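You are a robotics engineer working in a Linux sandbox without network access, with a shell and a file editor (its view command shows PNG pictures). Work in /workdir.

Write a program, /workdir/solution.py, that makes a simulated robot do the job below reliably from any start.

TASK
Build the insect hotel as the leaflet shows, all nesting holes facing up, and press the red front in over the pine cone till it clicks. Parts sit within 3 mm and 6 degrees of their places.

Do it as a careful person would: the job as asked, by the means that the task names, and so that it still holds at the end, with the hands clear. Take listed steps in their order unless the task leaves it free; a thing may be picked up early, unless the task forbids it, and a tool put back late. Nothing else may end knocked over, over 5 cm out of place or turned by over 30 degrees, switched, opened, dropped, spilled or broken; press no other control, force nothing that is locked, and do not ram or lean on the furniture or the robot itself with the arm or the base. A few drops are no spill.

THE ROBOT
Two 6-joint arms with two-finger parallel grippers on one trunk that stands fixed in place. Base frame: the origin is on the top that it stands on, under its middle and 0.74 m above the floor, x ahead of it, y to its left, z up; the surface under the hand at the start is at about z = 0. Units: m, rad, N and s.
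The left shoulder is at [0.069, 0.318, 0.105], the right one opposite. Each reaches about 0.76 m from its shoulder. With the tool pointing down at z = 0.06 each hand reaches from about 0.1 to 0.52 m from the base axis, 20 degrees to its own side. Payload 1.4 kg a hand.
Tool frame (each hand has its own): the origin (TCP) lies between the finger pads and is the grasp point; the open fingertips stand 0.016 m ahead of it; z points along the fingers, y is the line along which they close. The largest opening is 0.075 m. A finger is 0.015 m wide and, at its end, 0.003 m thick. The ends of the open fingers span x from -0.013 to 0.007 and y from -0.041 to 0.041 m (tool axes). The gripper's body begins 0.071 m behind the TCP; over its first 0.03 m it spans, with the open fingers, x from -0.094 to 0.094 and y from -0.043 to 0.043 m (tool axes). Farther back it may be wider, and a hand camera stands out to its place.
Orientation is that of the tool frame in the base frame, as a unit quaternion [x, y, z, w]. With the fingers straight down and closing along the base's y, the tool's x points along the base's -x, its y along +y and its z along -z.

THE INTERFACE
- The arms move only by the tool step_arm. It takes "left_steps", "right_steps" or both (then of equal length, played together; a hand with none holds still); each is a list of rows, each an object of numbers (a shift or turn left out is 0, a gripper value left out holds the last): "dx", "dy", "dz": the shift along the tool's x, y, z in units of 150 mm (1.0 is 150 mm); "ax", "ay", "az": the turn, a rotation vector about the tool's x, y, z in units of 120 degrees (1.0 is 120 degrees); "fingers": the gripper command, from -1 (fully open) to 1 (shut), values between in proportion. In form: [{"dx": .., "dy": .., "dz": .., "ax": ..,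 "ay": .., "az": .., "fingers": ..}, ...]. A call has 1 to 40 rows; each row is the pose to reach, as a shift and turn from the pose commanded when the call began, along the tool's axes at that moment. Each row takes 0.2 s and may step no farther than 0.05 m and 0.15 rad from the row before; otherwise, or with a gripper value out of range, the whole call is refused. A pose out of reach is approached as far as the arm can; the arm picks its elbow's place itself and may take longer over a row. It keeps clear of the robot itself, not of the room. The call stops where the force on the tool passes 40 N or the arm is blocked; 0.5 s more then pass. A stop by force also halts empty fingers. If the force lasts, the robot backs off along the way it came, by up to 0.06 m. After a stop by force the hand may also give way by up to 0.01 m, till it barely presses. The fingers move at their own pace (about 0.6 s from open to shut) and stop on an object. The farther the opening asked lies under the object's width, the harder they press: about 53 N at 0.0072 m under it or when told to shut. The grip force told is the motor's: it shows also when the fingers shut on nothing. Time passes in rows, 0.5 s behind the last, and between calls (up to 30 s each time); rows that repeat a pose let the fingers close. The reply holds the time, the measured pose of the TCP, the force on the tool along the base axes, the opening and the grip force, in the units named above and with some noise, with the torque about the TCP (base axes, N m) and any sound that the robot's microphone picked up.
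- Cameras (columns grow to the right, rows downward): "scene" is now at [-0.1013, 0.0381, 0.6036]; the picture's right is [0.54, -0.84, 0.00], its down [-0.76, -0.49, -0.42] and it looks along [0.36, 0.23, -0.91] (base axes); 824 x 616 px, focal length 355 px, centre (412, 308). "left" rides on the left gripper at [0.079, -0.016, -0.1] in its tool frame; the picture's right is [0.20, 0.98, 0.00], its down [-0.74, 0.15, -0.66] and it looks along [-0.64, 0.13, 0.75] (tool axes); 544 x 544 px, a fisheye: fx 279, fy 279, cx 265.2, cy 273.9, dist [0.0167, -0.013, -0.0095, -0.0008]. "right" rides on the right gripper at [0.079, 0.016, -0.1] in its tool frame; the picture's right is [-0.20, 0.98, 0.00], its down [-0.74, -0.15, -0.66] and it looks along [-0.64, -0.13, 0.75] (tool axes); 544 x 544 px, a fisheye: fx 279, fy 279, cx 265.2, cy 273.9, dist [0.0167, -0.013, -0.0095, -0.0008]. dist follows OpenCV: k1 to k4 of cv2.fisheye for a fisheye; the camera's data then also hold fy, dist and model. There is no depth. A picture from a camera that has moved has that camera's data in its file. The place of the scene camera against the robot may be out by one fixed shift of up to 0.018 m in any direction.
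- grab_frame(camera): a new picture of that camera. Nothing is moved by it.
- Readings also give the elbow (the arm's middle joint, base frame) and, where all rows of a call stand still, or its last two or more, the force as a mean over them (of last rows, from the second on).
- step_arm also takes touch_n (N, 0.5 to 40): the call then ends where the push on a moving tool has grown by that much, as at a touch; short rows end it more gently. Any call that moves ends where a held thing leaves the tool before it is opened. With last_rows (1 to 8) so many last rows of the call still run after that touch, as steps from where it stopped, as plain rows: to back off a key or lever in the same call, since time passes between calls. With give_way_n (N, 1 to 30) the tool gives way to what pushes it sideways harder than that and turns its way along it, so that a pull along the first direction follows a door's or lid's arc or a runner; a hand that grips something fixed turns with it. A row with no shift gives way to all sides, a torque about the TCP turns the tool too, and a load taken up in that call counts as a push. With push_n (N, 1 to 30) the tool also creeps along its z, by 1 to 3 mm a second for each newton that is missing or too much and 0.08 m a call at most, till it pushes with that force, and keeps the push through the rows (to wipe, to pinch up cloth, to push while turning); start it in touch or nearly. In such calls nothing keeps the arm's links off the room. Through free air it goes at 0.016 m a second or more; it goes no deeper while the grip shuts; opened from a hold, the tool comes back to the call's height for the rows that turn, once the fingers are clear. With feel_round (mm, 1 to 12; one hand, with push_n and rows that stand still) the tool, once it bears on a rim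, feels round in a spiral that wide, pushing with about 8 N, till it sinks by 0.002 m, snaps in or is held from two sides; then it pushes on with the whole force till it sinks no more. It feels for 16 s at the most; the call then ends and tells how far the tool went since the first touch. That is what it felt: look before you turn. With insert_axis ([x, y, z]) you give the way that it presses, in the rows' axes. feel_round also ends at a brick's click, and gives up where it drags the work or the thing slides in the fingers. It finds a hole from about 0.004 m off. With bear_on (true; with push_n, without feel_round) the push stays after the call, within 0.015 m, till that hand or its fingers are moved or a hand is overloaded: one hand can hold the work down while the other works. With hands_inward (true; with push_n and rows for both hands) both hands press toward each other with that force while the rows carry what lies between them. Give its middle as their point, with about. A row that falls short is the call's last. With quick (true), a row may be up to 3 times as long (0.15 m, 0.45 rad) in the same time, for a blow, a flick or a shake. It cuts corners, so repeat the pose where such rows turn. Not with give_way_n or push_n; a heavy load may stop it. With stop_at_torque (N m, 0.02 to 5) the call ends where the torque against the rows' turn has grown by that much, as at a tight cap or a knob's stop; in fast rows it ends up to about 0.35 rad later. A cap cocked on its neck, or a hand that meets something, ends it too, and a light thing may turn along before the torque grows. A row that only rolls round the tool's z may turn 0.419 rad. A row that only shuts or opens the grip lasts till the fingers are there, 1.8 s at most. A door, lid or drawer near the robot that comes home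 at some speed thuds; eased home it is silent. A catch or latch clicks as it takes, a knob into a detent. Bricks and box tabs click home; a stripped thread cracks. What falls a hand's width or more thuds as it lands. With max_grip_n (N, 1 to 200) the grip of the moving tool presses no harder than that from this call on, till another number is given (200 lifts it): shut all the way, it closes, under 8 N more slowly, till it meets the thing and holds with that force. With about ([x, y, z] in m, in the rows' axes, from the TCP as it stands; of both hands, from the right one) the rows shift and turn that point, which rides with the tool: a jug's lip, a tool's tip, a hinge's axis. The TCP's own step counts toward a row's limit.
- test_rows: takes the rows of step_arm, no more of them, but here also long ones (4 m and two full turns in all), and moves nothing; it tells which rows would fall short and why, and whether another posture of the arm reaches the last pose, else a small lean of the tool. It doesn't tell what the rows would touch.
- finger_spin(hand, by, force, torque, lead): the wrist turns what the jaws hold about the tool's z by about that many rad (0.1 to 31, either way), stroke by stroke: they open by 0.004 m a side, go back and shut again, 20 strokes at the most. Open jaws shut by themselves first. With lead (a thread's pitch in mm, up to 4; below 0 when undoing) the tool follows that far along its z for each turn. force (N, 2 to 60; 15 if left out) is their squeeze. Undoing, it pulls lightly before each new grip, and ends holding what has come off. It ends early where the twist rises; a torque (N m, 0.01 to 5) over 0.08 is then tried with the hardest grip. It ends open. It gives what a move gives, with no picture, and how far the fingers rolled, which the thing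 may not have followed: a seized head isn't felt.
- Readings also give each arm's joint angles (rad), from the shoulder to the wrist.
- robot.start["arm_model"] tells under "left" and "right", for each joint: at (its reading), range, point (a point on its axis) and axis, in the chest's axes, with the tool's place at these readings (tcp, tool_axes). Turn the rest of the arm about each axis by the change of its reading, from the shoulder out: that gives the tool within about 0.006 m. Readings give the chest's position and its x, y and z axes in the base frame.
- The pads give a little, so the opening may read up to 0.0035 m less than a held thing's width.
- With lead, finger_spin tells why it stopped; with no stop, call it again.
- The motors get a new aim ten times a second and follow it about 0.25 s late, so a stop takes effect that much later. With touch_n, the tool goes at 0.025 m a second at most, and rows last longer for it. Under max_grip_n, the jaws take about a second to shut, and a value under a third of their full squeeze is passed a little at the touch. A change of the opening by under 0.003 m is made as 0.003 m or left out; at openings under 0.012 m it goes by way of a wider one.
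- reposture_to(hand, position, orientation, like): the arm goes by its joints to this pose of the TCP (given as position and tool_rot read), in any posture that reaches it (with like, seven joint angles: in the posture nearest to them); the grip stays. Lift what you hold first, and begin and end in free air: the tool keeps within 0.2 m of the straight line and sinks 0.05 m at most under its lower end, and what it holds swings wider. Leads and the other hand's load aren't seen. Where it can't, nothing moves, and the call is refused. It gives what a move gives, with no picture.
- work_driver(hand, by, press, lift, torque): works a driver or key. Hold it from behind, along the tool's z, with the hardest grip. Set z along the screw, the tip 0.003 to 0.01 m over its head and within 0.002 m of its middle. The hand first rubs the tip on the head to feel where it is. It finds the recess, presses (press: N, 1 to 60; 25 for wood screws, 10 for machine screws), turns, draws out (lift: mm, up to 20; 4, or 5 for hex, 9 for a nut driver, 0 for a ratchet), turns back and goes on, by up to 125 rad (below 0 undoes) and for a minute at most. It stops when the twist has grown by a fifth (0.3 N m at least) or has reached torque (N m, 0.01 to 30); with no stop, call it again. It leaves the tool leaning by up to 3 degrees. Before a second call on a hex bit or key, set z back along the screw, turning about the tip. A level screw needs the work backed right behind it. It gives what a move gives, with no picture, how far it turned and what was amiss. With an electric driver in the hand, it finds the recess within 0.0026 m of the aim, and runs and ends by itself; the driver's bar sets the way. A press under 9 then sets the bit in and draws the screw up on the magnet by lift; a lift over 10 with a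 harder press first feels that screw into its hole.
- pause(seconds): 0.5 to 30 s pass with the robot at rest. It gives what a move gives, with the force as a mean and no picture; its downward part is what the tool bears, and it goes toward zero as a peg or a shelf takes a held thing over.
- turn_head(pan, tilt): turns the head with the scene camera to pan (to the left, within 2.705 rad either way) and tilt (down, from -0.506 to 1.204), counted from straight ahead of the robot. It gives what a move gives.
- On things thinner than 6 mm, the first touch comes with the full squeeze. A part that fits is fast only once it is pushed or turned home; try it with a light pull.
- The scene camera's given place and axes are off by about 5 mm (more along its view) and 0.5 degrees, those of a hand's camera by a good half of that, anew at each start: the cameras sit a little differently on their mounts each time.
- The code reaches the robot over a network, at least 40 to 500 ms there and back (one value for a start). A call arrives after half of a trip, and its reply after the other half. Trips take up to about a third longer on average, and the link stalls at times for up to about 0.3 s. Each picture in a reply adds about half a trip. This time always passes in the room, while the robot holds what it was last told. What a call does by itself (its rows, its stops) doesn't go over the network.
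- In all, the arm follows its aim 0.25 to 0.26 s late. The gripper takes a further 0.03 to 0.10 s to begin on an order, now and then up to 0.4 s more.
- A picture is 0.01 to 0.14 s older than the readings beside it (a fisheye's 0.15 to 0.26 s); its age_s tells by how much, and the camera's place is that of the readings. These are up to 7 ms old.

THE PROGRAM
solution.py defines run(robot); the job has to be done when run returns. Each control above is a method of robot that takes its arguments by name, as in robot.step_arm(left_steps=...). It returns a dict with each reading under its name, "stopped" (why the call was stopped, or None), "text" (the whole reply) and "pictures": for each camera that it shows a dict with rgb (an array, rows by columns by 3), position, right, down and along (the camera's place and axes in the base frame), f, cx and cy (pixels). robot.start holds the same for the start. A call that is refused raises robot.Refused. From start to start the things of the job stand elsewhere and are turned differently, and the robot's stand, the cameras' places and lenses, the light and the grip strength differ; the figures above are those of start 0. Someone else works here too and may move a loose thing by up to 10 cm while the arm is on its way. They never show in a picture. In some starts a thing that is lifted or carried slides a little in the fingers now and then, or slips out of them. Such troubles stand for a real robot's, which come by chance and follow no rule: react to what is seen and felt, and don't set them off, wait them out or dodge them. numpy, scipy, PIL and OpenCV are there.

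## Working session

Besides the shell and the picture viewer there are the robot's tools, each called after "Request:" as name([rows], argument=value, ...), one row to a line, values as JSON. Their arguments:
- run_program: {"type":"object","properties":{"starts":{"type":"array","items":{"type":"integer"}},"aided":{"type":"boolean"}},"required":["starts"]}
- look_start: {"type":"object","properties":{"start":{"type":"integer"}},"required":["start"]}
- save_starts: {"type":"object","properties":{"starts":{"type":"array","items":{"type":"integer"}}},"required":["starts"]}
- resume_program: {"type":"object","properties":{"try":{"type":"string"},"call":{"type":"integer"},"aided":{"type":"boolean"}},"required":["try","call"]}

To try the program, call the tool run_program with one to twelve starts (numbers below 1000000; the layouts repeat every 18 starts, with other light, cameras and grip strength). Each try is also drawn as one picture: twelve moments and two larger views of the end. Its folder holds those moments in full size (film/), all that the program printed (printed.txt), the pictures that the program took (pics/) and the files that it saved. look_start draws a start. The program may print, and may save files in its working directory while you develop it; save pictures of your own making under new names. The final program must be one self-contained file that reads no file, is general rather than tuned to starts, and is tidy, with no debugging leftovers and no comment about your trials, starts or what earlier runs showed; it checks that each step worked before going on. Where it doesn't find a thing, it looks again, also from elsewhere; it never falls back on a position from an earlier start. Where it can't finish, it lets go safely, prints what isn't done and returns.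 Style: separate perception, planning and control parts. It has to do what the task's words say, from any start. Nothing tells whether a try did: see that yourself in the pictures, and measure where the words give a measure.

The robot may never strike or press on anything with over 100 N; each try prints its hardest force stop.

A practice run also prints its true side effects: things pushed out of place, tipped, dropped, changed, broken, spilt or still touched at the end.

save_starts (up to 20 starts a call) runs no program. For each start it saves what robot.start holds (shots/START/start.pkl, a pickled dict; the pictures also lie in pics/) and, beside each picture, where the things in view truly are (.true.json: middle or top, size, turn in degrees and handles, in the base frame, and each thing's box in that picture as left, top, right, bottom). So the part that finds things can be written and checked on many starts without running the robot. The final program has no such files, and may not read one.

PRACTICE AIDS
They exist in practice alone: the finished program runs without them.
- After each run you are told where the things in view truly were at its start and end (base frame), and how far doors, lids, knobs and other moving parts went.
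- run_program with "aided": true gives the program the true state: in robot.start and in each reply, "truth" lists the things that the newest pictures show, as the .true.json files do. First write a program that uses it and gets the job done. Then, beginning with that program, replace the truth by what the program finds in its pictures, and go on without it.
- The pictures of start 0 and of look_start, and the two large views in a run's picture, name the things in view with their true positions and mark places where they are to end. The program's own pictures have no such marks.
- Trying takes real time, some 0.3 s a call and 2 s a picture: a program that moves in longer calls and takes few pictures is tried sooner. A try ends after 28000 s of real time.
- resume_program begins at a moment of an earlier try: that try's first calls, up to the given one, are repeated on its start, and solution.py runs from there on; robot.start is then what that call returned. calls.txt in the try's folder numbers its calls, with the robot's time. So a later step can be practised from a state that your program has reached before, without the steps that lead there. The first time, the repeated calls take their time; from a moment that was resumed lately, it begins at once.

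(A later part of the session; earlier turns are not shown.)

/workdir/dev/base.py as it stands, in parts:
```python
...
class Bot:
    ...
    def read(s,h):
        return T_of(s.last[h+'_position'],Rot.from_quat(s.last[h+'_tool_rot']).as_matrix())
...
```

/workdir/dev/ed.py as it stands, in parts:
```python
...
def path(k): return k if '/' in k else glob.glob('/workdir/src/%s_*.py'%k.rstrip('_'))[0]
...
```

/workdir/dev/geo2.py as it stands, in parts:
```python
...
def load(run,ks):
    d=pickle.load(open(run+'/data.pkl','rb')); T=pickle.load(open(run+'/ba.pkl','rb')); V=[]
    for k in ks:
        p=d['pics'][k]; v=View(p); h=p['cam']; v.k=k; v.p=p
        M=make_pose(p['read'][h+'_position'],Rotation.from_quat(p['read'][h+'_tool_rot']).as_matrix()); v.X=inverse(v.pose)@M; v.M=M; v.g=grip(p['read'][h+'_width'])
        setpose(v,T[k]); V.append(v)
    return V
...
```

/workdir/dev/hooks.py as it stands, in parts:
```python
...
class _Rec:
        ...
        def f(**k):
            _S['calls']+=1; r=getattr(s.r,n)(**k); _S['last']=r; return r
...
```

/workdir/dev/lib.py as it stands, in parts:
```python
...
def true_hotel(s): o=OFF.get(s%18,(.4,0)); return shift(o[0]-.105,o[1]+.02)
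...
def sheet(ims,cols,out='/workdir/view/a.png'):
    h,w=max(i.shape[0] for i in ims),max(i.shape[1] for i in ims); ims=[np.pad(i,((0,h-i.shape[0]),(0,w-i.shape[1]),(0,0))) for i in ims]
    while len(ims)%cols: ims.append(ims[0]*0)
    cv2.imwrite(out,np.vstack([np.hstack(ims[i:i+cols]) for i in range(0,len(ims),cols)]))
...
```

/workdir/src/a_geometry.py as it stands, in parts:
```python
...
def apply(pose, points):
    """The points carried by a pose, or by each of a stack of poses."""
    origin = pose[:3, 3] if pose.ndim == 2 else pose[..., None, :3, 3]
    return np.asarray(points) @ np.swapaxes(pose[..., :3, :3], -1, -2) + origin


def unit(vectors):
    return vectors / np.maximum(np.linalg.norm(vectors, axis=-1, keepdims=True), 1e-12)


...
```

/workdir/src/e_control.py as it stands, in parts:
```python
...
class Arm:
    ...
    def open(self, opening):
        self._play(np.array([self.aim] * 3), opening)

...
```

```bash
cd /workdir; cat src/f1_workshop.py; cat dev/hooks.py
```

```text
# =============================================================================
# The job
# =============================================================================

class Workshop:
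    """The robot at its table: moves the arms through free air and keeps the scene up to date."""

    def __init__(self, robot):
        self.robot = robot
        self.arms = [Arm(robot, hand) for hand in HANDS]
        self.scene = self.scene_camera = None
        self.table_colours = {}

    def other(self, arm):
        return self.arms[arm is self.arms[0]]

    def obstacles(self, arm, without=None):
        """What stands in this arm's way while the other one is parked."""
        other = self.other(arm)
        frames = other.model.frames(other.rest)
        parked = [apply(frames[joint], shape.corners) for joint, shape in [*ARM_LINKS, (-1, gripper_shape(FULL_OPENING))]]
        return Obstacles(self.scene.bodies(without) + parked)

    def travel(self, arm, posture, opening=None):
        """Takes the arm to a posture through free air, after the other one has made room."""
        if posture is not arm.rest:
            self.park(self.other(arm))
        arm.confirm_aim()
        if not arm.swing(Router(arm, self.obstacles(arm, arm.held)).route(arm.angles, posture), opening):
            raise Mishap(f"the {arm.hand} arm was stopped on its way")

    def park(self, arm):
        if np.abs(arm.angles - arm.rest).max() > 0.1:
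            self.travel(arm, arm.rest)

    def stand_back(self):
        for arm in self.arms * 2 if self.scene else ():
            with contextlib.suppress(Mishap, self.robot.Refused):
                self.park(arm)

    def get_ready(self):
        """Clears the view, finds the hotel and measures both arms against it. Returns the views taken."""
        for arm in self.arms:
            arm.swing([arm.aim - [0, 0.3, 0, 0, 0, 0], arm.rest], FULL_OPENING)
            arm.confirm_aim()
        for pan in (None, 0.0, 0.6, -0.6):
            if pan is not None:
                self.robot.turn_head(pan=pan, tilt=1.05)
            hotel = find_hotel(View(self.robot.grab_frame(camera="scene")["pictures"]["scene"]))
            if hotel is not None:
                break
        else:
            raise Mishap("the hotel's frame isn't to be seen")
        self.scene = Scene(hotel)
        log("hotel", hotel)  # dev
        views = [view for arm in self.arms for view in self.calibrate(arm)]
        self.scene.robot = make_pose(np.mean([arm.model.errors[:3] for arm in self.arms], axis=0) * [1, 1, 0])
        return views

    def calibrate(self, arm):
        middle = apply(self.scene.hotel, [0.02, 0, 0.05])
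        postures, eyes = viewpoints(arm, middle, (0.19, 0.27), self.obstacles(arm))
        chosen = spread_out(postures * [2, 1, 1, 1, 1.5, 0.7], np.argmax(eyes[:, 2] - 0.1 * np.abs(postures[:, 4:]).sum(axis=1)), 8)
        views = []
        for index in chosen[:1] + sorted(chosen[1:], key=lambda index: postures[index, 5]):
            self.travel(arm, postures[index])
            views.append(self.hand_view(arm))
            self.take_bearings(arm, views[-1], HOTEL_IN_JIG if arm.model.sightings else HOTEL, self.scene.hotel)
        if len(arm.model.sightings) < 4:
            raise Mishap(f"the {arm.hand} hand's camera doesn't find the hotel")
        arm.model.mount = find_mount(views[:4], arm.opening, arm.model.mount)
        arm.model.solve()
        log("mount", arm.model.mount, arm.model.errors * 1e3)  # dev
        for view in views:
            view.pose = arm.model.camera(view.angles)
        return views

    def take_bearings(self, arm, view, shape, pose):
        """Lets the arm's calibration learn from where a shape of known pose shows in the view."""
        prior = carried(view.certainty, view.pose, pose)
        others = self.scene.shapes()[shape is not TRAY:]
        if len(arm.model.sightings) < 8:
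            fit = search(shape, pose, [view], prior, others)
        else:
            fit = Fit(shape, pose, [view], prior, 12, others)
        log("bearings", arm.hand, fit.support, fit.count, difference(pose @ inverse(fit.pose) @ arm.tool, arm.tool) * 1e3)  # dev
        if fit.support > (0.4 if shape is TRAY else 0.55) and fit.count > 60:
            arm.model.learn(view.angles, pose @ inverse(fit.pose) @ view.pose, carried(fit.information, pose, view.pose))
            view.pose = arm.model.camera(view.angles)

    def hand_view(self, arm):
        view = View(arm.picture())
        view.angles = arm.angles
        view.pose, view.certainty = arm.model.camera(view.angles), arm.model.certainty(view.angles)
        return self._prepared(view, arm.hand)

    def scene_view(self):
        """A view from the scene camera. The first one, with the arms parked, tells where that camera truly is."""
        view = self._prepared(View(self.robot.grab_frame(camera="scene")["pictures"]["scene"]), "scene")
        if self.scene_camera is None:
            fit = search(HOTEL_IN_JIG, self.scene.jig, [view], spread(12 * MM, 0.01), tries=3)
            self.scene_camera = self.scene.jig @ inverse(fit.pose) @ view.pose
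        view.pose = self.scene_camera
        return view

    def _prepared(self, view, camera):
        view.blockers = [blocker for arm in self.arms for blocker in arm_blockers(arm, camera)]
        points = apply(self.scene.jig, grid((-0.2, 0.2), (-0.55, 0.55), 0.015))
        colours = table_colours(view, points[self.scene.off_the_mat(points) > 0.025])
        colours = self.table_colours[camera] = np.vstack([colours, self.table_colours.get(camera, view.white)])[:2000]
        view.white = white_of(colours)
        keep_view(view, camera)  # dev
        return view


class Lookout:
    """Looks for the parts and keeps the scene up to date."""

    def __init__(self, shop):
        self.shop, self.scene = shop, shop.scene
        self.last_seen, self.alarms = [], []

    def look_at(self, point, merit, distances=(0.22, 0.3), sights=AHEAD):
        """A list with the view of a point from the eye that has the most merit, or an empty one."""
        options = []
        for arm in self.shop.arms:
            postures, eyes = viewpoints(arm, point, distances, self.shop.obstacles(arm), sights)
            merits = merit(eyes) - 0.05 * np.abs(postures[:, 4:]).sum(axis=1) - 0.02 * np.abs(postures - arm.angles).max(axis=1)
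            options += [(merits[index], arm, postures[index]) for index in np.argsort(-merits)[:2]]
        for _, arm, posture in sorted(options, key=lambda option: -option[0]):
            with contextlib.suppress(Mishap):
                self.shop.travel(arm, posture)
                view = self.shop.hand_view(arm)
                self.shop.take_bearings(arm, view, TRAY, self.scene.jig)
                return [view]
        return []

    def look_anew(self, point, views):
        """Adds a view of the point from a side that the other views don't have."""
        sides = [unit(view.eye - point) for view in views
                 if np.linalg.norm(view.eye - point) < 0.35 and view.shows(point[None], self.scene.shapes()[:1]).all()]

        def novelty(eyes):
            sights = unit(eyes - point)
            return sights[:, 2] + 1.5 * np.min([np.linalg.norm(sights - side, axis=1) for side in sides] or 0, axis=0)

        views += self.look_at(point, novelty)

    def survey(self, views=()):
        """Looks for the missing parts: where they were last seen, all over the table, and at what seems doubtful."""
        for arm in self.shop.arms:
            self.shop.park(arm)
        views = [*views, self.shop.scene_view()]
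        table = list(apply(self.scene.jig, [(x, y, 0.03) for y in (-0.45, -0.22, 0.22, 0.45) for x in (-0.12, 0.12)]))
        between = list(apply(self.scene.jig, [(0, 0.36, 0.03), (0.1, 0.33, 0.03), (-0.17, 0, 0.03), (0, -0.33, 0.03)]))
        doubtful = []
        for places in (self.last_seen * 3, doubtful, table, doubtful, between, doubtful):
            if places and any(map(self.scene.missing, KINDS)):
                for place in places:
                    self.look_anew(place, views)
                finder = Finder(self.scene, views)
                doubtful[:] = [place for kind in KINDS if self.scene.missing(kind) for place in finder.find(kind)[:2] * 2]
                log("survey", len(views), "missing", [kind.name for kind in KINDS if self.scene.missing(kind)])  # dev
        for kind, place in self.scene.lost_at.items():
            if self.scene.missing(kind) and HOTEL_BULK.distance(apply(inverse(self.scene.hotel), place)) < 0.07:
                for x in (-0.03, 0.03, 0.09):
                    self.look_anew(apply(self.scene.hotel, [x, 0, 0.09]), views)
                Finder(self.scene, views).find_in_the_hotel(kind)
        self.last_seen = []
        for thing in self.scene.loose():
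            if thing.kind.marks and not thing.ends_known:
                thing.turn_right_way_round(views, self.scene)
            log("  thing", thing.kind.name, thing.pose, thing.ends_known)  # dev

    def find_ends(self, thing):
        """Looks at a part from several sides until it is clear where its holes, key or tip are. Tells whether it is."""
        kind, others, views = thing.kind, self.scene.shapes(thing), []
        if kind is CONE:
            for _ in range(2 if thing.pose[2, 2] > 0.9 else 4):
                self.look_anew(thing.position, views)
            thing.pose, thing.ends_known = fit_cone(self.scene, thing.position, views, others).pose if views else thing.pose, True
            log("ends", kind.name, thing.pose, true_state(thing))  # dev
            return True
        obstacles, poses = Obstacles(self.scene.bodies(thing)), thing.pose @ kind.lookalikes

        def frontal(eyes):
            spots, normals = apply(poses, kind.marks[1].mean(axis=0)[None])[:, 0], poses[:, :3, :3] @ kind.marked_face
            sights = unit(eyes[:, None] - spots)
            lines = spots[:, None] + sights[:, :, None] * np.arange(0.01, 0.15, 0.004)[:, None]
            slants = (np.sum(sights * normals, axis=2) * (obstacles.headroom(lines, 1) > 0)).max(axis=1, initial=0)
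            clearness = slants * 0.5 / np.linalg.norm(eyes - thing.position, axis=1)
            return slants + clearness - 0.5 * sum(np.linalg.norm(eyes - view.eye, axis=1) < 0.05 for view in views)

        for lead in [1.0] * (len(poses) + 1) + [0.3]:
            views += self.look_at(thing.position, frontal, (0.18, 0.32), AHEAD + BESIDE_THE_FINGERS)
            poses = thing.turn_right_way_round(views, self.scene, lead)
            log("ends", kind.name, thing.pose, len(poses))  # dev
            if thing.ends_known:
                return True
        return False

    def forget(self, thing):
        log("forget", thing.kind.name, thing.pose)  # dev
        self.scene.things.remove(thing)
        self.scene.lost_at[thing.kind] = np.append(thing.position[:2], 0.03)
        self.last_seen.append(self.scene.lost_at[thing.kind])

    def notice_moves(self, view, seen):
        """Forgets the loose parts that this view doesn't show in their places, unless they were found there again before."""
        for thing in self.scene.loose():
            if thing is seen or sum(np.linalg.norm(thing.position - place) < 8 * MM for place in self.alarms) > 1:
                continue
            tints = tints_within(thing.kind, thing.pose, [view], self.scene.shapes(thing))
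            near = view.fisheye is None or np.linalg.norm(view.eye - thing.position) < 0.3
            if near and len(tints) > 15 and has_colour(tints, ANY_PART).mean() < 0.45:
                self.alarms.append(thing.position)
                self.forget(thing)

    def look_closely(self, arm, thing):
        """Measures a part on the table from the hand that hovers over it."""
        view, kind, others = self.shop.hand_view(arm), thing.kind, self.scene.shapes(thing)
        edged, lean = [view.for_edges_of(kind)], 0.003 if kind.scaly else 0.015
        fit = Fit(kind.shape, thing.pose, edged, spread((3 * MM, 3 * MM, lean / 15), (lean, lean, 0.04)), 6, others)
        if fit.support < 0.6:
            fit = search(kind.shape, thing.pose, edged, spread((6 * MM, 6 * MM, lean / 15), (lean, lean, 0.1)), others, 3, 1500)
        solid = has_colour(tints_within(kind, fit.pose, [view], others), ANY_PART)
        log("closely", kind.name, fit.pose, fit.support, solid.mean(), difference(fit.pose, thing.pose) * 1e3, view.n)  # dev
        if fit.support > 0.45 and len(solid) and solid.mean() > 0.65:
            thing.pose = fit.pose
        else:
            self.forget(thing)
        self.notice_moves(view, thing)
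        self.notice_moves(self.shop.scene_view(), thing)
        if self.last_seen:
            raise Mishap("a part isn't where it was")

    def look_in_hand(self, arm, view):
        """Measures how the part sits between the fingers, unless its outline is too ragged. Tells whether all is well."""
        kind, tool = arm.held.kind, arm.tool
        if kind.scaly:
            return True
        pose, views, fit = tool @ arm.grip, [view], None
        for slide, sink, swing in ((2 * MM, 0.8 * MM, 0.05), (5 * MM, 4 * MM, 0.2), (8 * MM, 6 * MM, 0.6)):
            prior = carried(spread((slide, 0.6 * MM, sink), (0.012, swing, 0.012), tool), tool @ PINCH, pose)
            if fit is None:
                fit = Fit(kind.shape, pose, views, prior, 6)
            elif fit.support < kind.clarity:
                fit = max(fit, search(kind.shape, pose, views, prior), key=lambda other: other.support + swing / 4 * (other is fit))
        log("in hand", fit.support, fit.count, difference(inverse(tool) @ fit.pose, arm.grip) * 1e3, view.n)  # dev
        if fit.support > 0.4:
            arm.grip = inverse(tool) @ fit.pose
        arm.held.pose = tool @ arm.grip
        log("   ", true_state(arm.held))  # dev
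        return fit.support > 0.4

    def look_at_hotel(self, view):
        """The hotel's pose as a hand finds it from where it is. It is loose in its jig, so the scene follows it."""
        hotel, others = self.scene.hotel, self.scene.shapes()[1:]
        doubt = np.linalg.inv(carried(view.certainty, view.pose, hotel))
        slide = np.diag([2 * MM, MM, 0, 0, 0, 0.01]) ** 2
        fit = Fit(HOTEL, hotel, [view], np.linalg.inv(doubt + slide), 6, others)
        if fit.support < 0.6:
            fit = search(HOTEL, hotel, [view], np.linalg.inv(doubt + 25 * slide), others)
        log("hotel", fit.support, fit.count, difference(fit.pose, self.scene.jig) * 1e3, view.n)  # dev
        if fit.support < 0.4:
            raise Mishap("the hotel isn't where it was")
        self.scene.move_hotel(level_pose(*fit.pose[:2, 3], 0, yaw_of(fit.pose)))
        return fit.pose

    def look_into_hotel(self, thing, views):
        """The pose of a part that was put in, or None if it isn't there. While it seems amiss, more views are added."""
        kind = thing.kind
        for more in (False, True, True):
            if more:
                self.look_anew(apply(thing.pose, [0, 0, kind.top]), views)
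            with contextlib.suppress(Mishap):
                found = self.look_at_hotel(views[-1])
                views[-1].in_hotel = inverse(found) @ views[-1].pose
            placed = [copy.copy(view) for view in views if view.in_hotel is not None]
            for view in placed:
                view.pose = self.scene.hotel @ view.in_hotel
            edged, wanted, others = [view.for_edges_of(kind) for view in placed], thing.pose, self.scene.shapes(thing)
            lean = 0.005 if kind.scaly else 0.03
            fit = Fit(kind.shape, wanted, edged, spread((2 * MM, 2 * MM, lean / 15), lean), 6, others)
            if fit.support < 0.55 and edged:
                wider = search(kind.shape, wanted, edged, spread((5 * MM, 5 * MM, lean / 6), 3 * lean), others)
                fit = wider if wider.support > fit.support + 0.1 else fit
            log("SEATED", kind.name, fit.support, difference(fit.pose, wanted) * 1e3, true_state(thing), views[-1].n)  # dev
            holes = shows_marks(kind, fit.pose, placed, others) if kind.shape.on_hole.any() else 1
            log("  holes", holes)  # dev
            if fit.support > (0.45 if kind.scaly else 0.55) and holes >= 1 and self.scene.sits_well(thing, fit.pose):
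                break
        if fit.support > 0.35:
            return fit.pose @ (UPSIDE_DOWN if holes <= -1 else UPRIGHT)
        is_in_shadow = kind.scaly and placed and looks_scaly(tints_within(kind, wanted, placed, others)).sum() > 4
        return wanted if is_in_shadow else None

    def misplaced_parts(self):
        """A last look at the hotel: those of its visible parts that don't sit well."""
        views = []
        self.look_anew(apply(self.scene.hotel, [0.02, 0, 0.07]), views)
        hidden = (CONE, SHORT_DIVIDER, LONG_DIVIDER)
        things = [thing for thing in self.scene.things if views and thing.seat and thing.kind not in hidden]
        poses = [self.look_into_hotel(thing, views) for thing in things]
        return [thing for thing, pose in zip(things, poses) if pose is None or not self.scene.sits_well(thing, pose)]

import pickle,time,os,traceback,sys
_T0=time.time(); _S=dict(calls=0,views=[],truth={},last=None,n=0)
def _fmt(a):
    if isinstance(a,np.ndarray) and a.shape==(4,4):
        z=a[:3,2]; return '<%.1f %.1f %.1f yaw%.1f lean%.1f,%.1f%s>'%(*(a[:3,3]*1e3),np.degrees(yaw_of(a)),*np.degrees(np.arcsin(np.clip(z[:2],-1,1))),'' if z[2]>.3 else ' LYING' if z[2]>-.3 else ' DOWN')
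    if isinstance(a,np.ndarray): return '['+' '.join(('%.1f' if abs(a).max(initial=0)>3.2 else '%.2f')%x for x in a.ravel())+']'
    return '%.3g'%a if isinstance(a,(float,np.floating)) else str(a)
def log(*a):
    with open('log.txt','a') as f: print('%4d %4.0f'%(_S['calls'],time.time()-_T0),*map(_fmt,a),file=f)
def trace_call(arm,n):
    r=arm.reply; x=[f'{k}: {v}' for k,v in r.items() if v and not k.startswith(('left_','right_','left joints','right joints','chest','head','time','text','truth','pictures','stops so far','stopped in'))]
    if x: log('  !',arm.hand,n,*x)
def keep_view(view,cam):
    view.n=_S['n']; _S['n']+=1; view.cam=cam; view.truth=_S['last'].get('truth'); view.call=_S['calls']; _S['views'].append(view); flush_views(18 if view.n<19 else 1)
def flush_views(keep=0):
    os.makedirs('views',exist_ok=True)
    while len(_S['views'])>keep:
        v=_S['views'].pop(0); d=dict(v.__dict__); d['blockers']=[([s.corners for s in b[0].solids],b[1],b[2]) for b in v.blockers]; d['rgb']=cv2.imencode('.png',v.rgb)[1]; pickle.dump(d,open('views/%03d.pkl'%v.n,'wb'))
class _Rec:
    def __init__(s,r): s.r=r; s.start=r.start; s.Refused=r.Refused
    def __getattr__(s,n):
        def f(**k):
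            _S['calls']+=1; r=getattr(s.r,n)(**k); _S['last']=r; return r
        return f
_run=run
def run(robot):
    try: _run(_Rec(robot))
    except BaseException: log(traceback.format_exc()); raise
    finally:
        import resource; flush_views(); log('end cpu',time.process_time(),'MB',resource.getrusage(0).ru_maxrss//1024)
_START=int(os.getcwd().split('start')[-1]) if 'start' in os.getcwd() else 0
_OFF={0:(.35,.25),1:(.4,.2),7:(.4,.2),13:(.4,.2),4:(.4,.1),8:(.4,.1),11:(.4,.1),12:(.4,.1),16:(.4,-.05),10:(.4,-.1),6:(.4,-.2)}.get(_START%18,(.4,0))
PICK={}
def chosen_seats(shop):
    _S['shop']=shop; e=shop.scene.empty_seats; shop.scene.empty_seats=lambda:[s for s in e() if SEATS.index(s) in PICK.get(_START,range(99))]
def true_state(thing):
    T=_S['last'].get('truth') or []; sc=_S['shop'].scene; k=thing.kind
    H=shift(_OFF[0]-.105,_OFF[1]+.02); mid=(k.shape.corners.min(0)+k.shape.corners.max(0))/2
    p=apply(H@inverse(sc.jig)@thing.pose,mid); c=[t for t in T if t['name']==k.name or k is FRONT and t['name']=='gable front']
    if not c: return ''
    b=min(c,key=lambda t:np.linalg.norm(t['centre']-p)); h=[t for t in T if t['name']=='insect hotel case']
    return 'TRUE-believed %s tilt %s %s'%(_fmt((b['centre']-p)*1e3),b['tilt'],h and (_fmt((h[0]['centre']-H[:3,3])*1e3),h[0].get('turn',h[0].get('yaw'))))
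def STEPWISE(seat): return False
```

```bash
cd /workdir; cat /tmp/mock3.txt; tail -5 /tmp/mock/m_start3/log.txt; cat dev/bh.py; cat dev/lib.py; ls runs/029_start90 runs/029_start90/pics | head -40
```

```text
mock 3 calls 461 cpu 161 bad [(12, 3)] mishaps 0 hits 6
 460  165 hotel 0.72 157 [0.09 0.02 -0.06 1.08 1.72 -1.75] 135
 460  165 SEATED drilled block 0.744 [-0.8 -1.7 0.4 19.3 4.6 0.2]  135
 460  165     marks drilled block <263.8 -48.1 54.4 yaw-0.1 lean0.3,-1.1> 1.43 1
 460  165   holes 2.86
 461  165 end cpu 162 MB 399
exec(open('/workdir/dev/lib.py').read())
import re
def ppose(s):
    m=re.match(r'<(\S+) (\S+) (\S+) yaw(\S+) lean(\S+),([-\d.]+)( \w+)?>',s); x,y,z,yaw,a,b=map(float,m.groups()[:6])
    zx,zy=np.sin(a*DEG),np.sin(b*DEG); zz=np.sqrt(max(0,1-zx*zx-zy*zy))*(-1 if m[7]==' DOWN' else 1); Z=np.array([zx,zy,zz])
    d=np.array([np.cos(yaw*DEG),np.sin(yaw*DEG),0]); X=unit(d-np.array([0,0,1])*(d@Z)/zz)
    return make_pose(np.array([x,y,z])*MM,np.array([X,np.cross(Z,X),Z]).T)
def events(pat,name='roof board'):
    out=[]
    for f in sorted(glob.glob('/workdir/runs/%s/log.txt'%pat)):
        L=open(f).read().split('\n'); leg=None
        for i,l in enumerate(L):
            if ' LEG ' in l:
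                leg=None
                if name in l and 'LYING' not in l:
                    P=re.findall(r'<.*?>',l); g=inverse(ppose(P[0]))@ppose(P[1]); k=BYNAME[name]
                    g=k.grasps[np.argmin(gap(k.grasps,g)[0]+.05*gap(k.grasps,g)[1])]
                    leg=dict(run=f.split('/')[3],call=int(l.split()[0]),seat='to None' in l,nom=inverse(g),ev=[],hand=l.split(name)[1].split()[0],res=[]); grip=inverse(g); out.append(leg)
            if leg and ' closely ' in l: tp=ppose(re.findall(r'<.*?>',l)[0])
            if leg and ' shut ' in l:
                grip=inverse(nudged(tp@inverse(leg['nom']),np.array(l.split('[')[1].split(']')[0].split(),float)/1e3))@tp; grip[1,3]=leg['nom'][1,3]
            if leg and ' in hand ' in l:
                ch=np.array(l.split('[')[1].split(']')[0].split(),float); s=float(l.split()[4]); n=int(l.split()[-1])
                t=np.array(L[i+1].split('[')[1].split(']')[0].split(),float) if 'TRUE' in L[i+1] else np.full(3,np.nan)
                new=nudged(grip,ch/1e3); leg['ev'].append(dict(n=n,s=s,ch=ch,t=t,before=grip,after=new,f=f[:-7]+'views/%03d.pkl'%n)); grip=new if s>.4 else grip
            if leg and ' reached ' in l: leg['res'].append((len(leg['ev']),l.split('[')[1].split(']')[0]))
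    return out
if __name__=='__main__':
    for l in events(sys.argv[1]):
        if l['seat'] and len(l['ev'])>1:
            g=inverse(l['nom']); e=l['ev'][1]
            print(l['run'][-10:],l['call'],l['hand'][0],'x%3.0f pitch%4.0f key%+d'%((g@PINCH)[0,3]*1e3,np.degrees(np.arcsin(l['nom'][0,2])),-l['nom'][1,1]),'%.2f %.2f'%(l['ev'][0]['s'],e['s']),e['ch'].round(0),e['t'].round(0) if abs(e['t']).max()<30 else '',[r[1] for r in l['res'] if r[0]==2][:2])
import glob,pickle,sys,time,json,os
os.environ.setdefault('OMP_NUM_THREADS','1'); os.environ.setdefault('OPENBLAS_NUM_THREADS','1')
for _f in sorted(glob.glob('/workdir/src/*.py')): exec(compile(open(_f).read(),_f,'exec'))
np.set_printoptions(precision=2,suppress=True,linewidth=200)
OFF={0:(.35,.25),1:(.4,.2),7:(.4,.2),13:(.4,.2),4:(.4,.1),8:(.4,.1),11:(.4,.1),12:(.4,.1),16:(.4,-.05),10:(.4,-.1),6:(.4,-.2)}
def true_hotel(s): o=OFF.get(s%18,(.4,0)); return shift(o[0]-.105,o[1]+.02)
BYNAME={k.name:k for k in KINDS}
def draw(v,items,sc=1,gam=1):
    im=cv2.resize((255*(v.rgb/255.)**gam).astype(np.uint8),None,fx=sc,fy=sc,interpolation=cv2.INTER_CUBIC)
    for n,it in enumerate(items):
        for u in v.outline(*it)[2]: cv2.circle(im,tuple((((u+.5)*sc-.5)*16).round().astype(int)),8,[(0,255,255),(255,0,255),(0,255,0),(0,0,255)][n%4],-1,cv2.LINE_AA,4)
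    return np.ascontiguousarray(im[...,::-1])
def sheet(ims,cols,out='/workdir/view/a.png'):
    h,w=max(i.shape[0] for i in ims),max(i.shape[1] for i in ims); ims=[np.pad(i,((0,h-i.shape[0]),(0,w-i.shape[1]),(0,0))) for i in ims]
    while len(ims)%cols: ims.append(ims[0]*0)
    cv2.imwrite(out,np.vstack([np.hstack(ims[i:i+cols]) for i in range(0,len(ims),cols)]))
_SH={}
def load_view(f):
    d=pickle.load(open(f,'rb')); v=View.__new__(View); v.__dict__=d; v.rgb=cv2.imdecode(d['rgb'],-1); bl=[]
    for cs,p,g in d['blockers']:
        k=np.vstack(cs).tobytes()
        if k not in _SH: _SH[k]=Shape([Solid(c) for c in cs],spacing=1)
        bl.append((_SH[k],p,g))
    v.blockers=bl; return v
def rundir(s,n=None): return sorted(glob.glob('/workdir/runs/%s_start%d'%('%03d'%n if n else '*',s)))[-1]
def survey_dir(s): return rundir(s,9 if s in(0,5) else 10 if s in(2,3,4,6,7,8,9) else 11)
def run_hotel(d):
    w=[l for l in open(d+'/log.txt') if ' hotel <' in l][0].split('<')[1].split(); return level_pose(float(w[0])*MM,float(w[1])*MM,0,float(w[3][3:])*DEG)
def load_run(d): return run_hotel(d),[load_view(f) for f in sorted(glob.glob(d+'/views/*.pkl'))]
exec(open('/workdir/dev/hooks.py').read().split('def log')[0])
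VERB=[os.environ.get('V')]
def log(*a):
    if VERB[0]: print(*map(_fmt,a))
def all_truth(s,V,H):
    out=[]
    for v in V[::-1]:
        for t in v.truth or []:
            if t['name'] in [*BYNAME,'gable front'] and not any(o['name']==t['name'] and np.linalg.norm(np.subtract(o['centre'],t['centre']))<.01 for o in out): out.append(dict(t))
    for t in out: t['p']=apply(H@inverse(true_hotel(s)),t['centre']); t['kind']=BYNAME.get(t['name'],FRONT)
    return out
def repose(H,V):
    for v in V[17:]:
        f=Fit(TRAY,H,[v],carried(spread(2*MM,.006),v.pose,H),12,[(HOTEL,H)]); log('    marks tray',f.support,f.count)
        if f.support>.4: v.pose=H@inverse(f.pose)@v.pose
class FakeRobot:
    def __init__(s,n): s.start=pickle.load(open('/workdir/shots/%d/start.pkl'%n,'rb'))
    def grab_frame(s,camera): return s.start
def fake_shop(s):
    shop=Workshop(FakeRobot(s)); shop.scene=sc=Scene(true_hotel(s)); M=true_hotel(s)@inverse(run_hotel(survey_dir(s)))
    for n,p in pickle.load(open('/workdir/dev/scene%d.pkl'%s,'rb')):
        p=M@p; k=BYNAME[n]
        if k is BOARD and p[0,0]<0: p=p@turn(2,np.pi)
        if abs(p[2,2])<.5 and sc.off_the_mat(apply(p,[0,0,.03]))<sc.off_the_mat(p[:3,3]): p=p@UPSIDE_DOWN
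        sc.things.append(Thing(k,p))
    while sc.missing(TUBE): sc.things.append(Thing(TUBE,make_pose({0:(.3,.649,.046),7:(.245,.57,.046)}[s])))
    return shop
runs/029_start90:
calls.txt
film
film.png
log.txt
pics
printed.txt
solution.py
views

runs/029_start90/pics:
000_left.json
000_left.png
000_right.json
000_right.png
000_scene.json
000_scene.png
001_left.json
001_left.png
002_right.json
002_right.png
009_scene.json
009_scene.png
012_left.json
012_left.png
014_left.json
014_left.png
017_left.json
017_left.png
020_left.json
020_left.png
023_left.json
023_left.png
025_left.json
025_left.png
028_left.json
028_left.png
030_left.json
030_left.png
037_right.json
```

```bash
cd /workdir; grep -i hit /tmp/mock/m_start3/log.txt | head; python dev/bh.py '029_*'
```

```text
 399  149 HIT right <154.8 -149.8 39.7 yaw-59.9 lean0.1,-0.1> -3.21
 399  149 HIT right <154.8 -149.8 39.7 yaw-59.9 lean0.1,-0.1> -3.21
 399  149 HIT right <154.8 -149.8 39.7 yaw-59.9 lean0.1,-0.1> -3.21
 438  161 HIT right <201.2 -524.3 39.9 yaw-149.6 lean-0.3,-0.2> -3.06
 438  161 HIT right <201.2 -524.3 39.9 yaw-149.6 lean-0.3,-0.2> -3.06
 438  161 HIT right <201.2 -524.3 39.9 yaw-149.6 lean-0.3,-0.2> -3.06
29_start83 645 l x -0 pitch -30 key-1 0.62 0.66 [ 0. -0. -1. -1.  4. -1.]  ['-1.2 -0.2 34.5', '-0.15 0.98 0.73']
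29_start83 737 r x  0 pitch -30 key+1 0.76 0.60 [ 2.  0.  2.  3. -7. -2.]  ['0.4 -0.4 38.8', '0.09 -1.39 2.78']
29_start85 491 l x -0 pitch -30 key-1 0.67 0.66 [ 0.  0.  0. -2.  3. -2.]  ['-0.9 -0.8 34.4', '0.15 0.31 1.06']
29_start85 530 l x  0 pitch  20 key-1 0.73 0.71 [ 0. -1.  0. -7. 19.  2.]  ['-2.7 -1.4 36.2', '-0.64 -0.66 1.21']
29_start86 434 l x  0 pitch -20 key-1 0.82 0.71 [ 0. -0. -0.  1. -0.  4.]  ['-1.8 1.2 36.4', '-0.75 1.65 1.75']
29_start86 471 r x  0 pitch -20 key+1 0.78 0.65 [ 0.  0. -0. -1.  3. -5.]  ['0.2 -0.1 40.0', '0.29 -0.93 0.88']
29_start87 468 l x -0 pitch -30 key-1 0.65 0.76 [ 1. -0. -1. -0. 14. -1.]  ['0.1 -0.3 35.1', '0.10 0.59 0.21']
29_start87 513 r x  0 pitch -20 key+1 0.80 0.69 [ 0.  0. -0. -3.  0.  2.]  ['0.4 -0.8 37.1', '0.41 -1.55 1.07']
29_start88 602 l x -0 pitch -30 key-1 0.76 0.69 [ 0. -0. -0.  1.  4. -1.]  ['-2.7 0.8 35.0', '-0.10 1.07 0.62']
29_start88 641 r x  0 pitch -20 key+1 0.81 0.61 [ 0.  0. -0. -3.  5.  2.]  ['-0.0 0.4 36.7', '0.81 -0.20 0.90']
29_start89 501 l x  0 pitch -20 key-1 0.76 0.67 [ 0.  0. -1.  0. -0. -1.]  ['-2.4 -0.4 38.4', '-0.39 0.06 1.50']
29_start89 543 r x  0 pitch -20 key+1 0.78 0.68 [ 0. -0. -0.  4. -1. -1.]  ['-0.2 -0.4 37.5', '0.35 -1.22 0.91']
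29_start90 427 l x  0 pitch -20 key-1 0.64 0.50 [ -0.   0.   0.   2. -10.  -1.]  ['-0.1 -0.7 35.0', '-0.11 0.69 1.03']
29_start90 465 l x  0 pitch  20 key-1 0.75 0.59 [ 1. -0.  1. -3. 54. -6.]  ['1.9 -0.9 51.9']
29_start90 511 l x  0 pitch -30 key+1 0.84 0.80 [ 0.  0. -0.  3. -1.  1.]  ['-1.0 -0.3 33.6', '0.06 -0.94 0.77']
29_start91 489 l x -0 pitch -30 key-1 0.69 0.71 [ 0.  0.  0.  1.  8. -1.]  ['-3.7 1.5 35.6', '0.13 0.25 1.04']
29_start91 523 l x  0 pitch  20 key-1 0.74 0.68 [ 0. -0.  0. -9.  9.  4.]  ['-0.3 1.4 37.8', '-0.10 0.68 1.47']
```

```bash
cd /workdir; cat > dev/final.py <<'EOF'
exec(open('/workdir/dev/lib.py').read())
# final.py RUN : last hand pictures that show the hotel, rectified to a common look
def proj(j,P):
    R=np.array([j['right'],j['down'],j['along']]); c=(P-np.array(j['position']))@R.T
    if 'dist' in j and j['dist']:
        r=np.linalg.norm(c[...,:2],axis=-1)+1e-9; th=np.arctan2(r,c[...,2]); k=j['dist']; t=th*(1+k[0]*th**2+k[1]*th**4+k[2]*th**6+k[3]*th**8)
        u=c[...,:2]/r[...,None]*t[...,None]
    else: u=c[...,:2]/c[...,2:]
    return u*[j['f'],j.get('fy',j['f'])]+[j['cx'],j['cy']]
def rect(f,H,S=480):
    j=json.load(open(f[:-4]+'.json')); im=cv2.imread(f); e=np.array(j['position']); m=apply(H,[.045,0,.07]); z=unit(m-e)
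    up=np.array([1.,0,0]); x=unit(np.cross(z,up)); y=np.cross(z,x); g=np.linspace(-.15,.15,S)
    P=m+g[None,:,None]*x+g[:,None,None]*y; u=proj(j,P).astype(np.float32)
    o=cv2.remap(im,u[...,0],u[...,1],cv2.INTER_CUBIC); o=(255*np.clip(o/np.percentile(o,99),0,1)**.8).astype(np.uint8); return o
ims=[]
for d in sorted(glob.glob('/workdir/runs/%s'%(sys.argv[1] if '_' in sys.argv[1] else sys.argv[1]+'_start*')),key=lambda d:int(d.split('start')[-1])):
    s=int(d.split('start')[-1]); fs=sorted([f for f in glob.glob(d+'/pics/*.png') if 'scene' not in f],key=lambda f:int(os.path.basename(f).split('_')[0]))
    k=int(sys.argv[2]) if len(sys.argv)>2 else 1
    o=rect(fs[-k],true_hotel(s)); cv2.putText(o,'%d %s'%(s,os.path.basename(fs[-k])),(4,16),0,.55,(0,255,255),1); ims.append(o)
sheet(ims,4)
EOF
python dev/final.py 029
```

```text
(no output)
```

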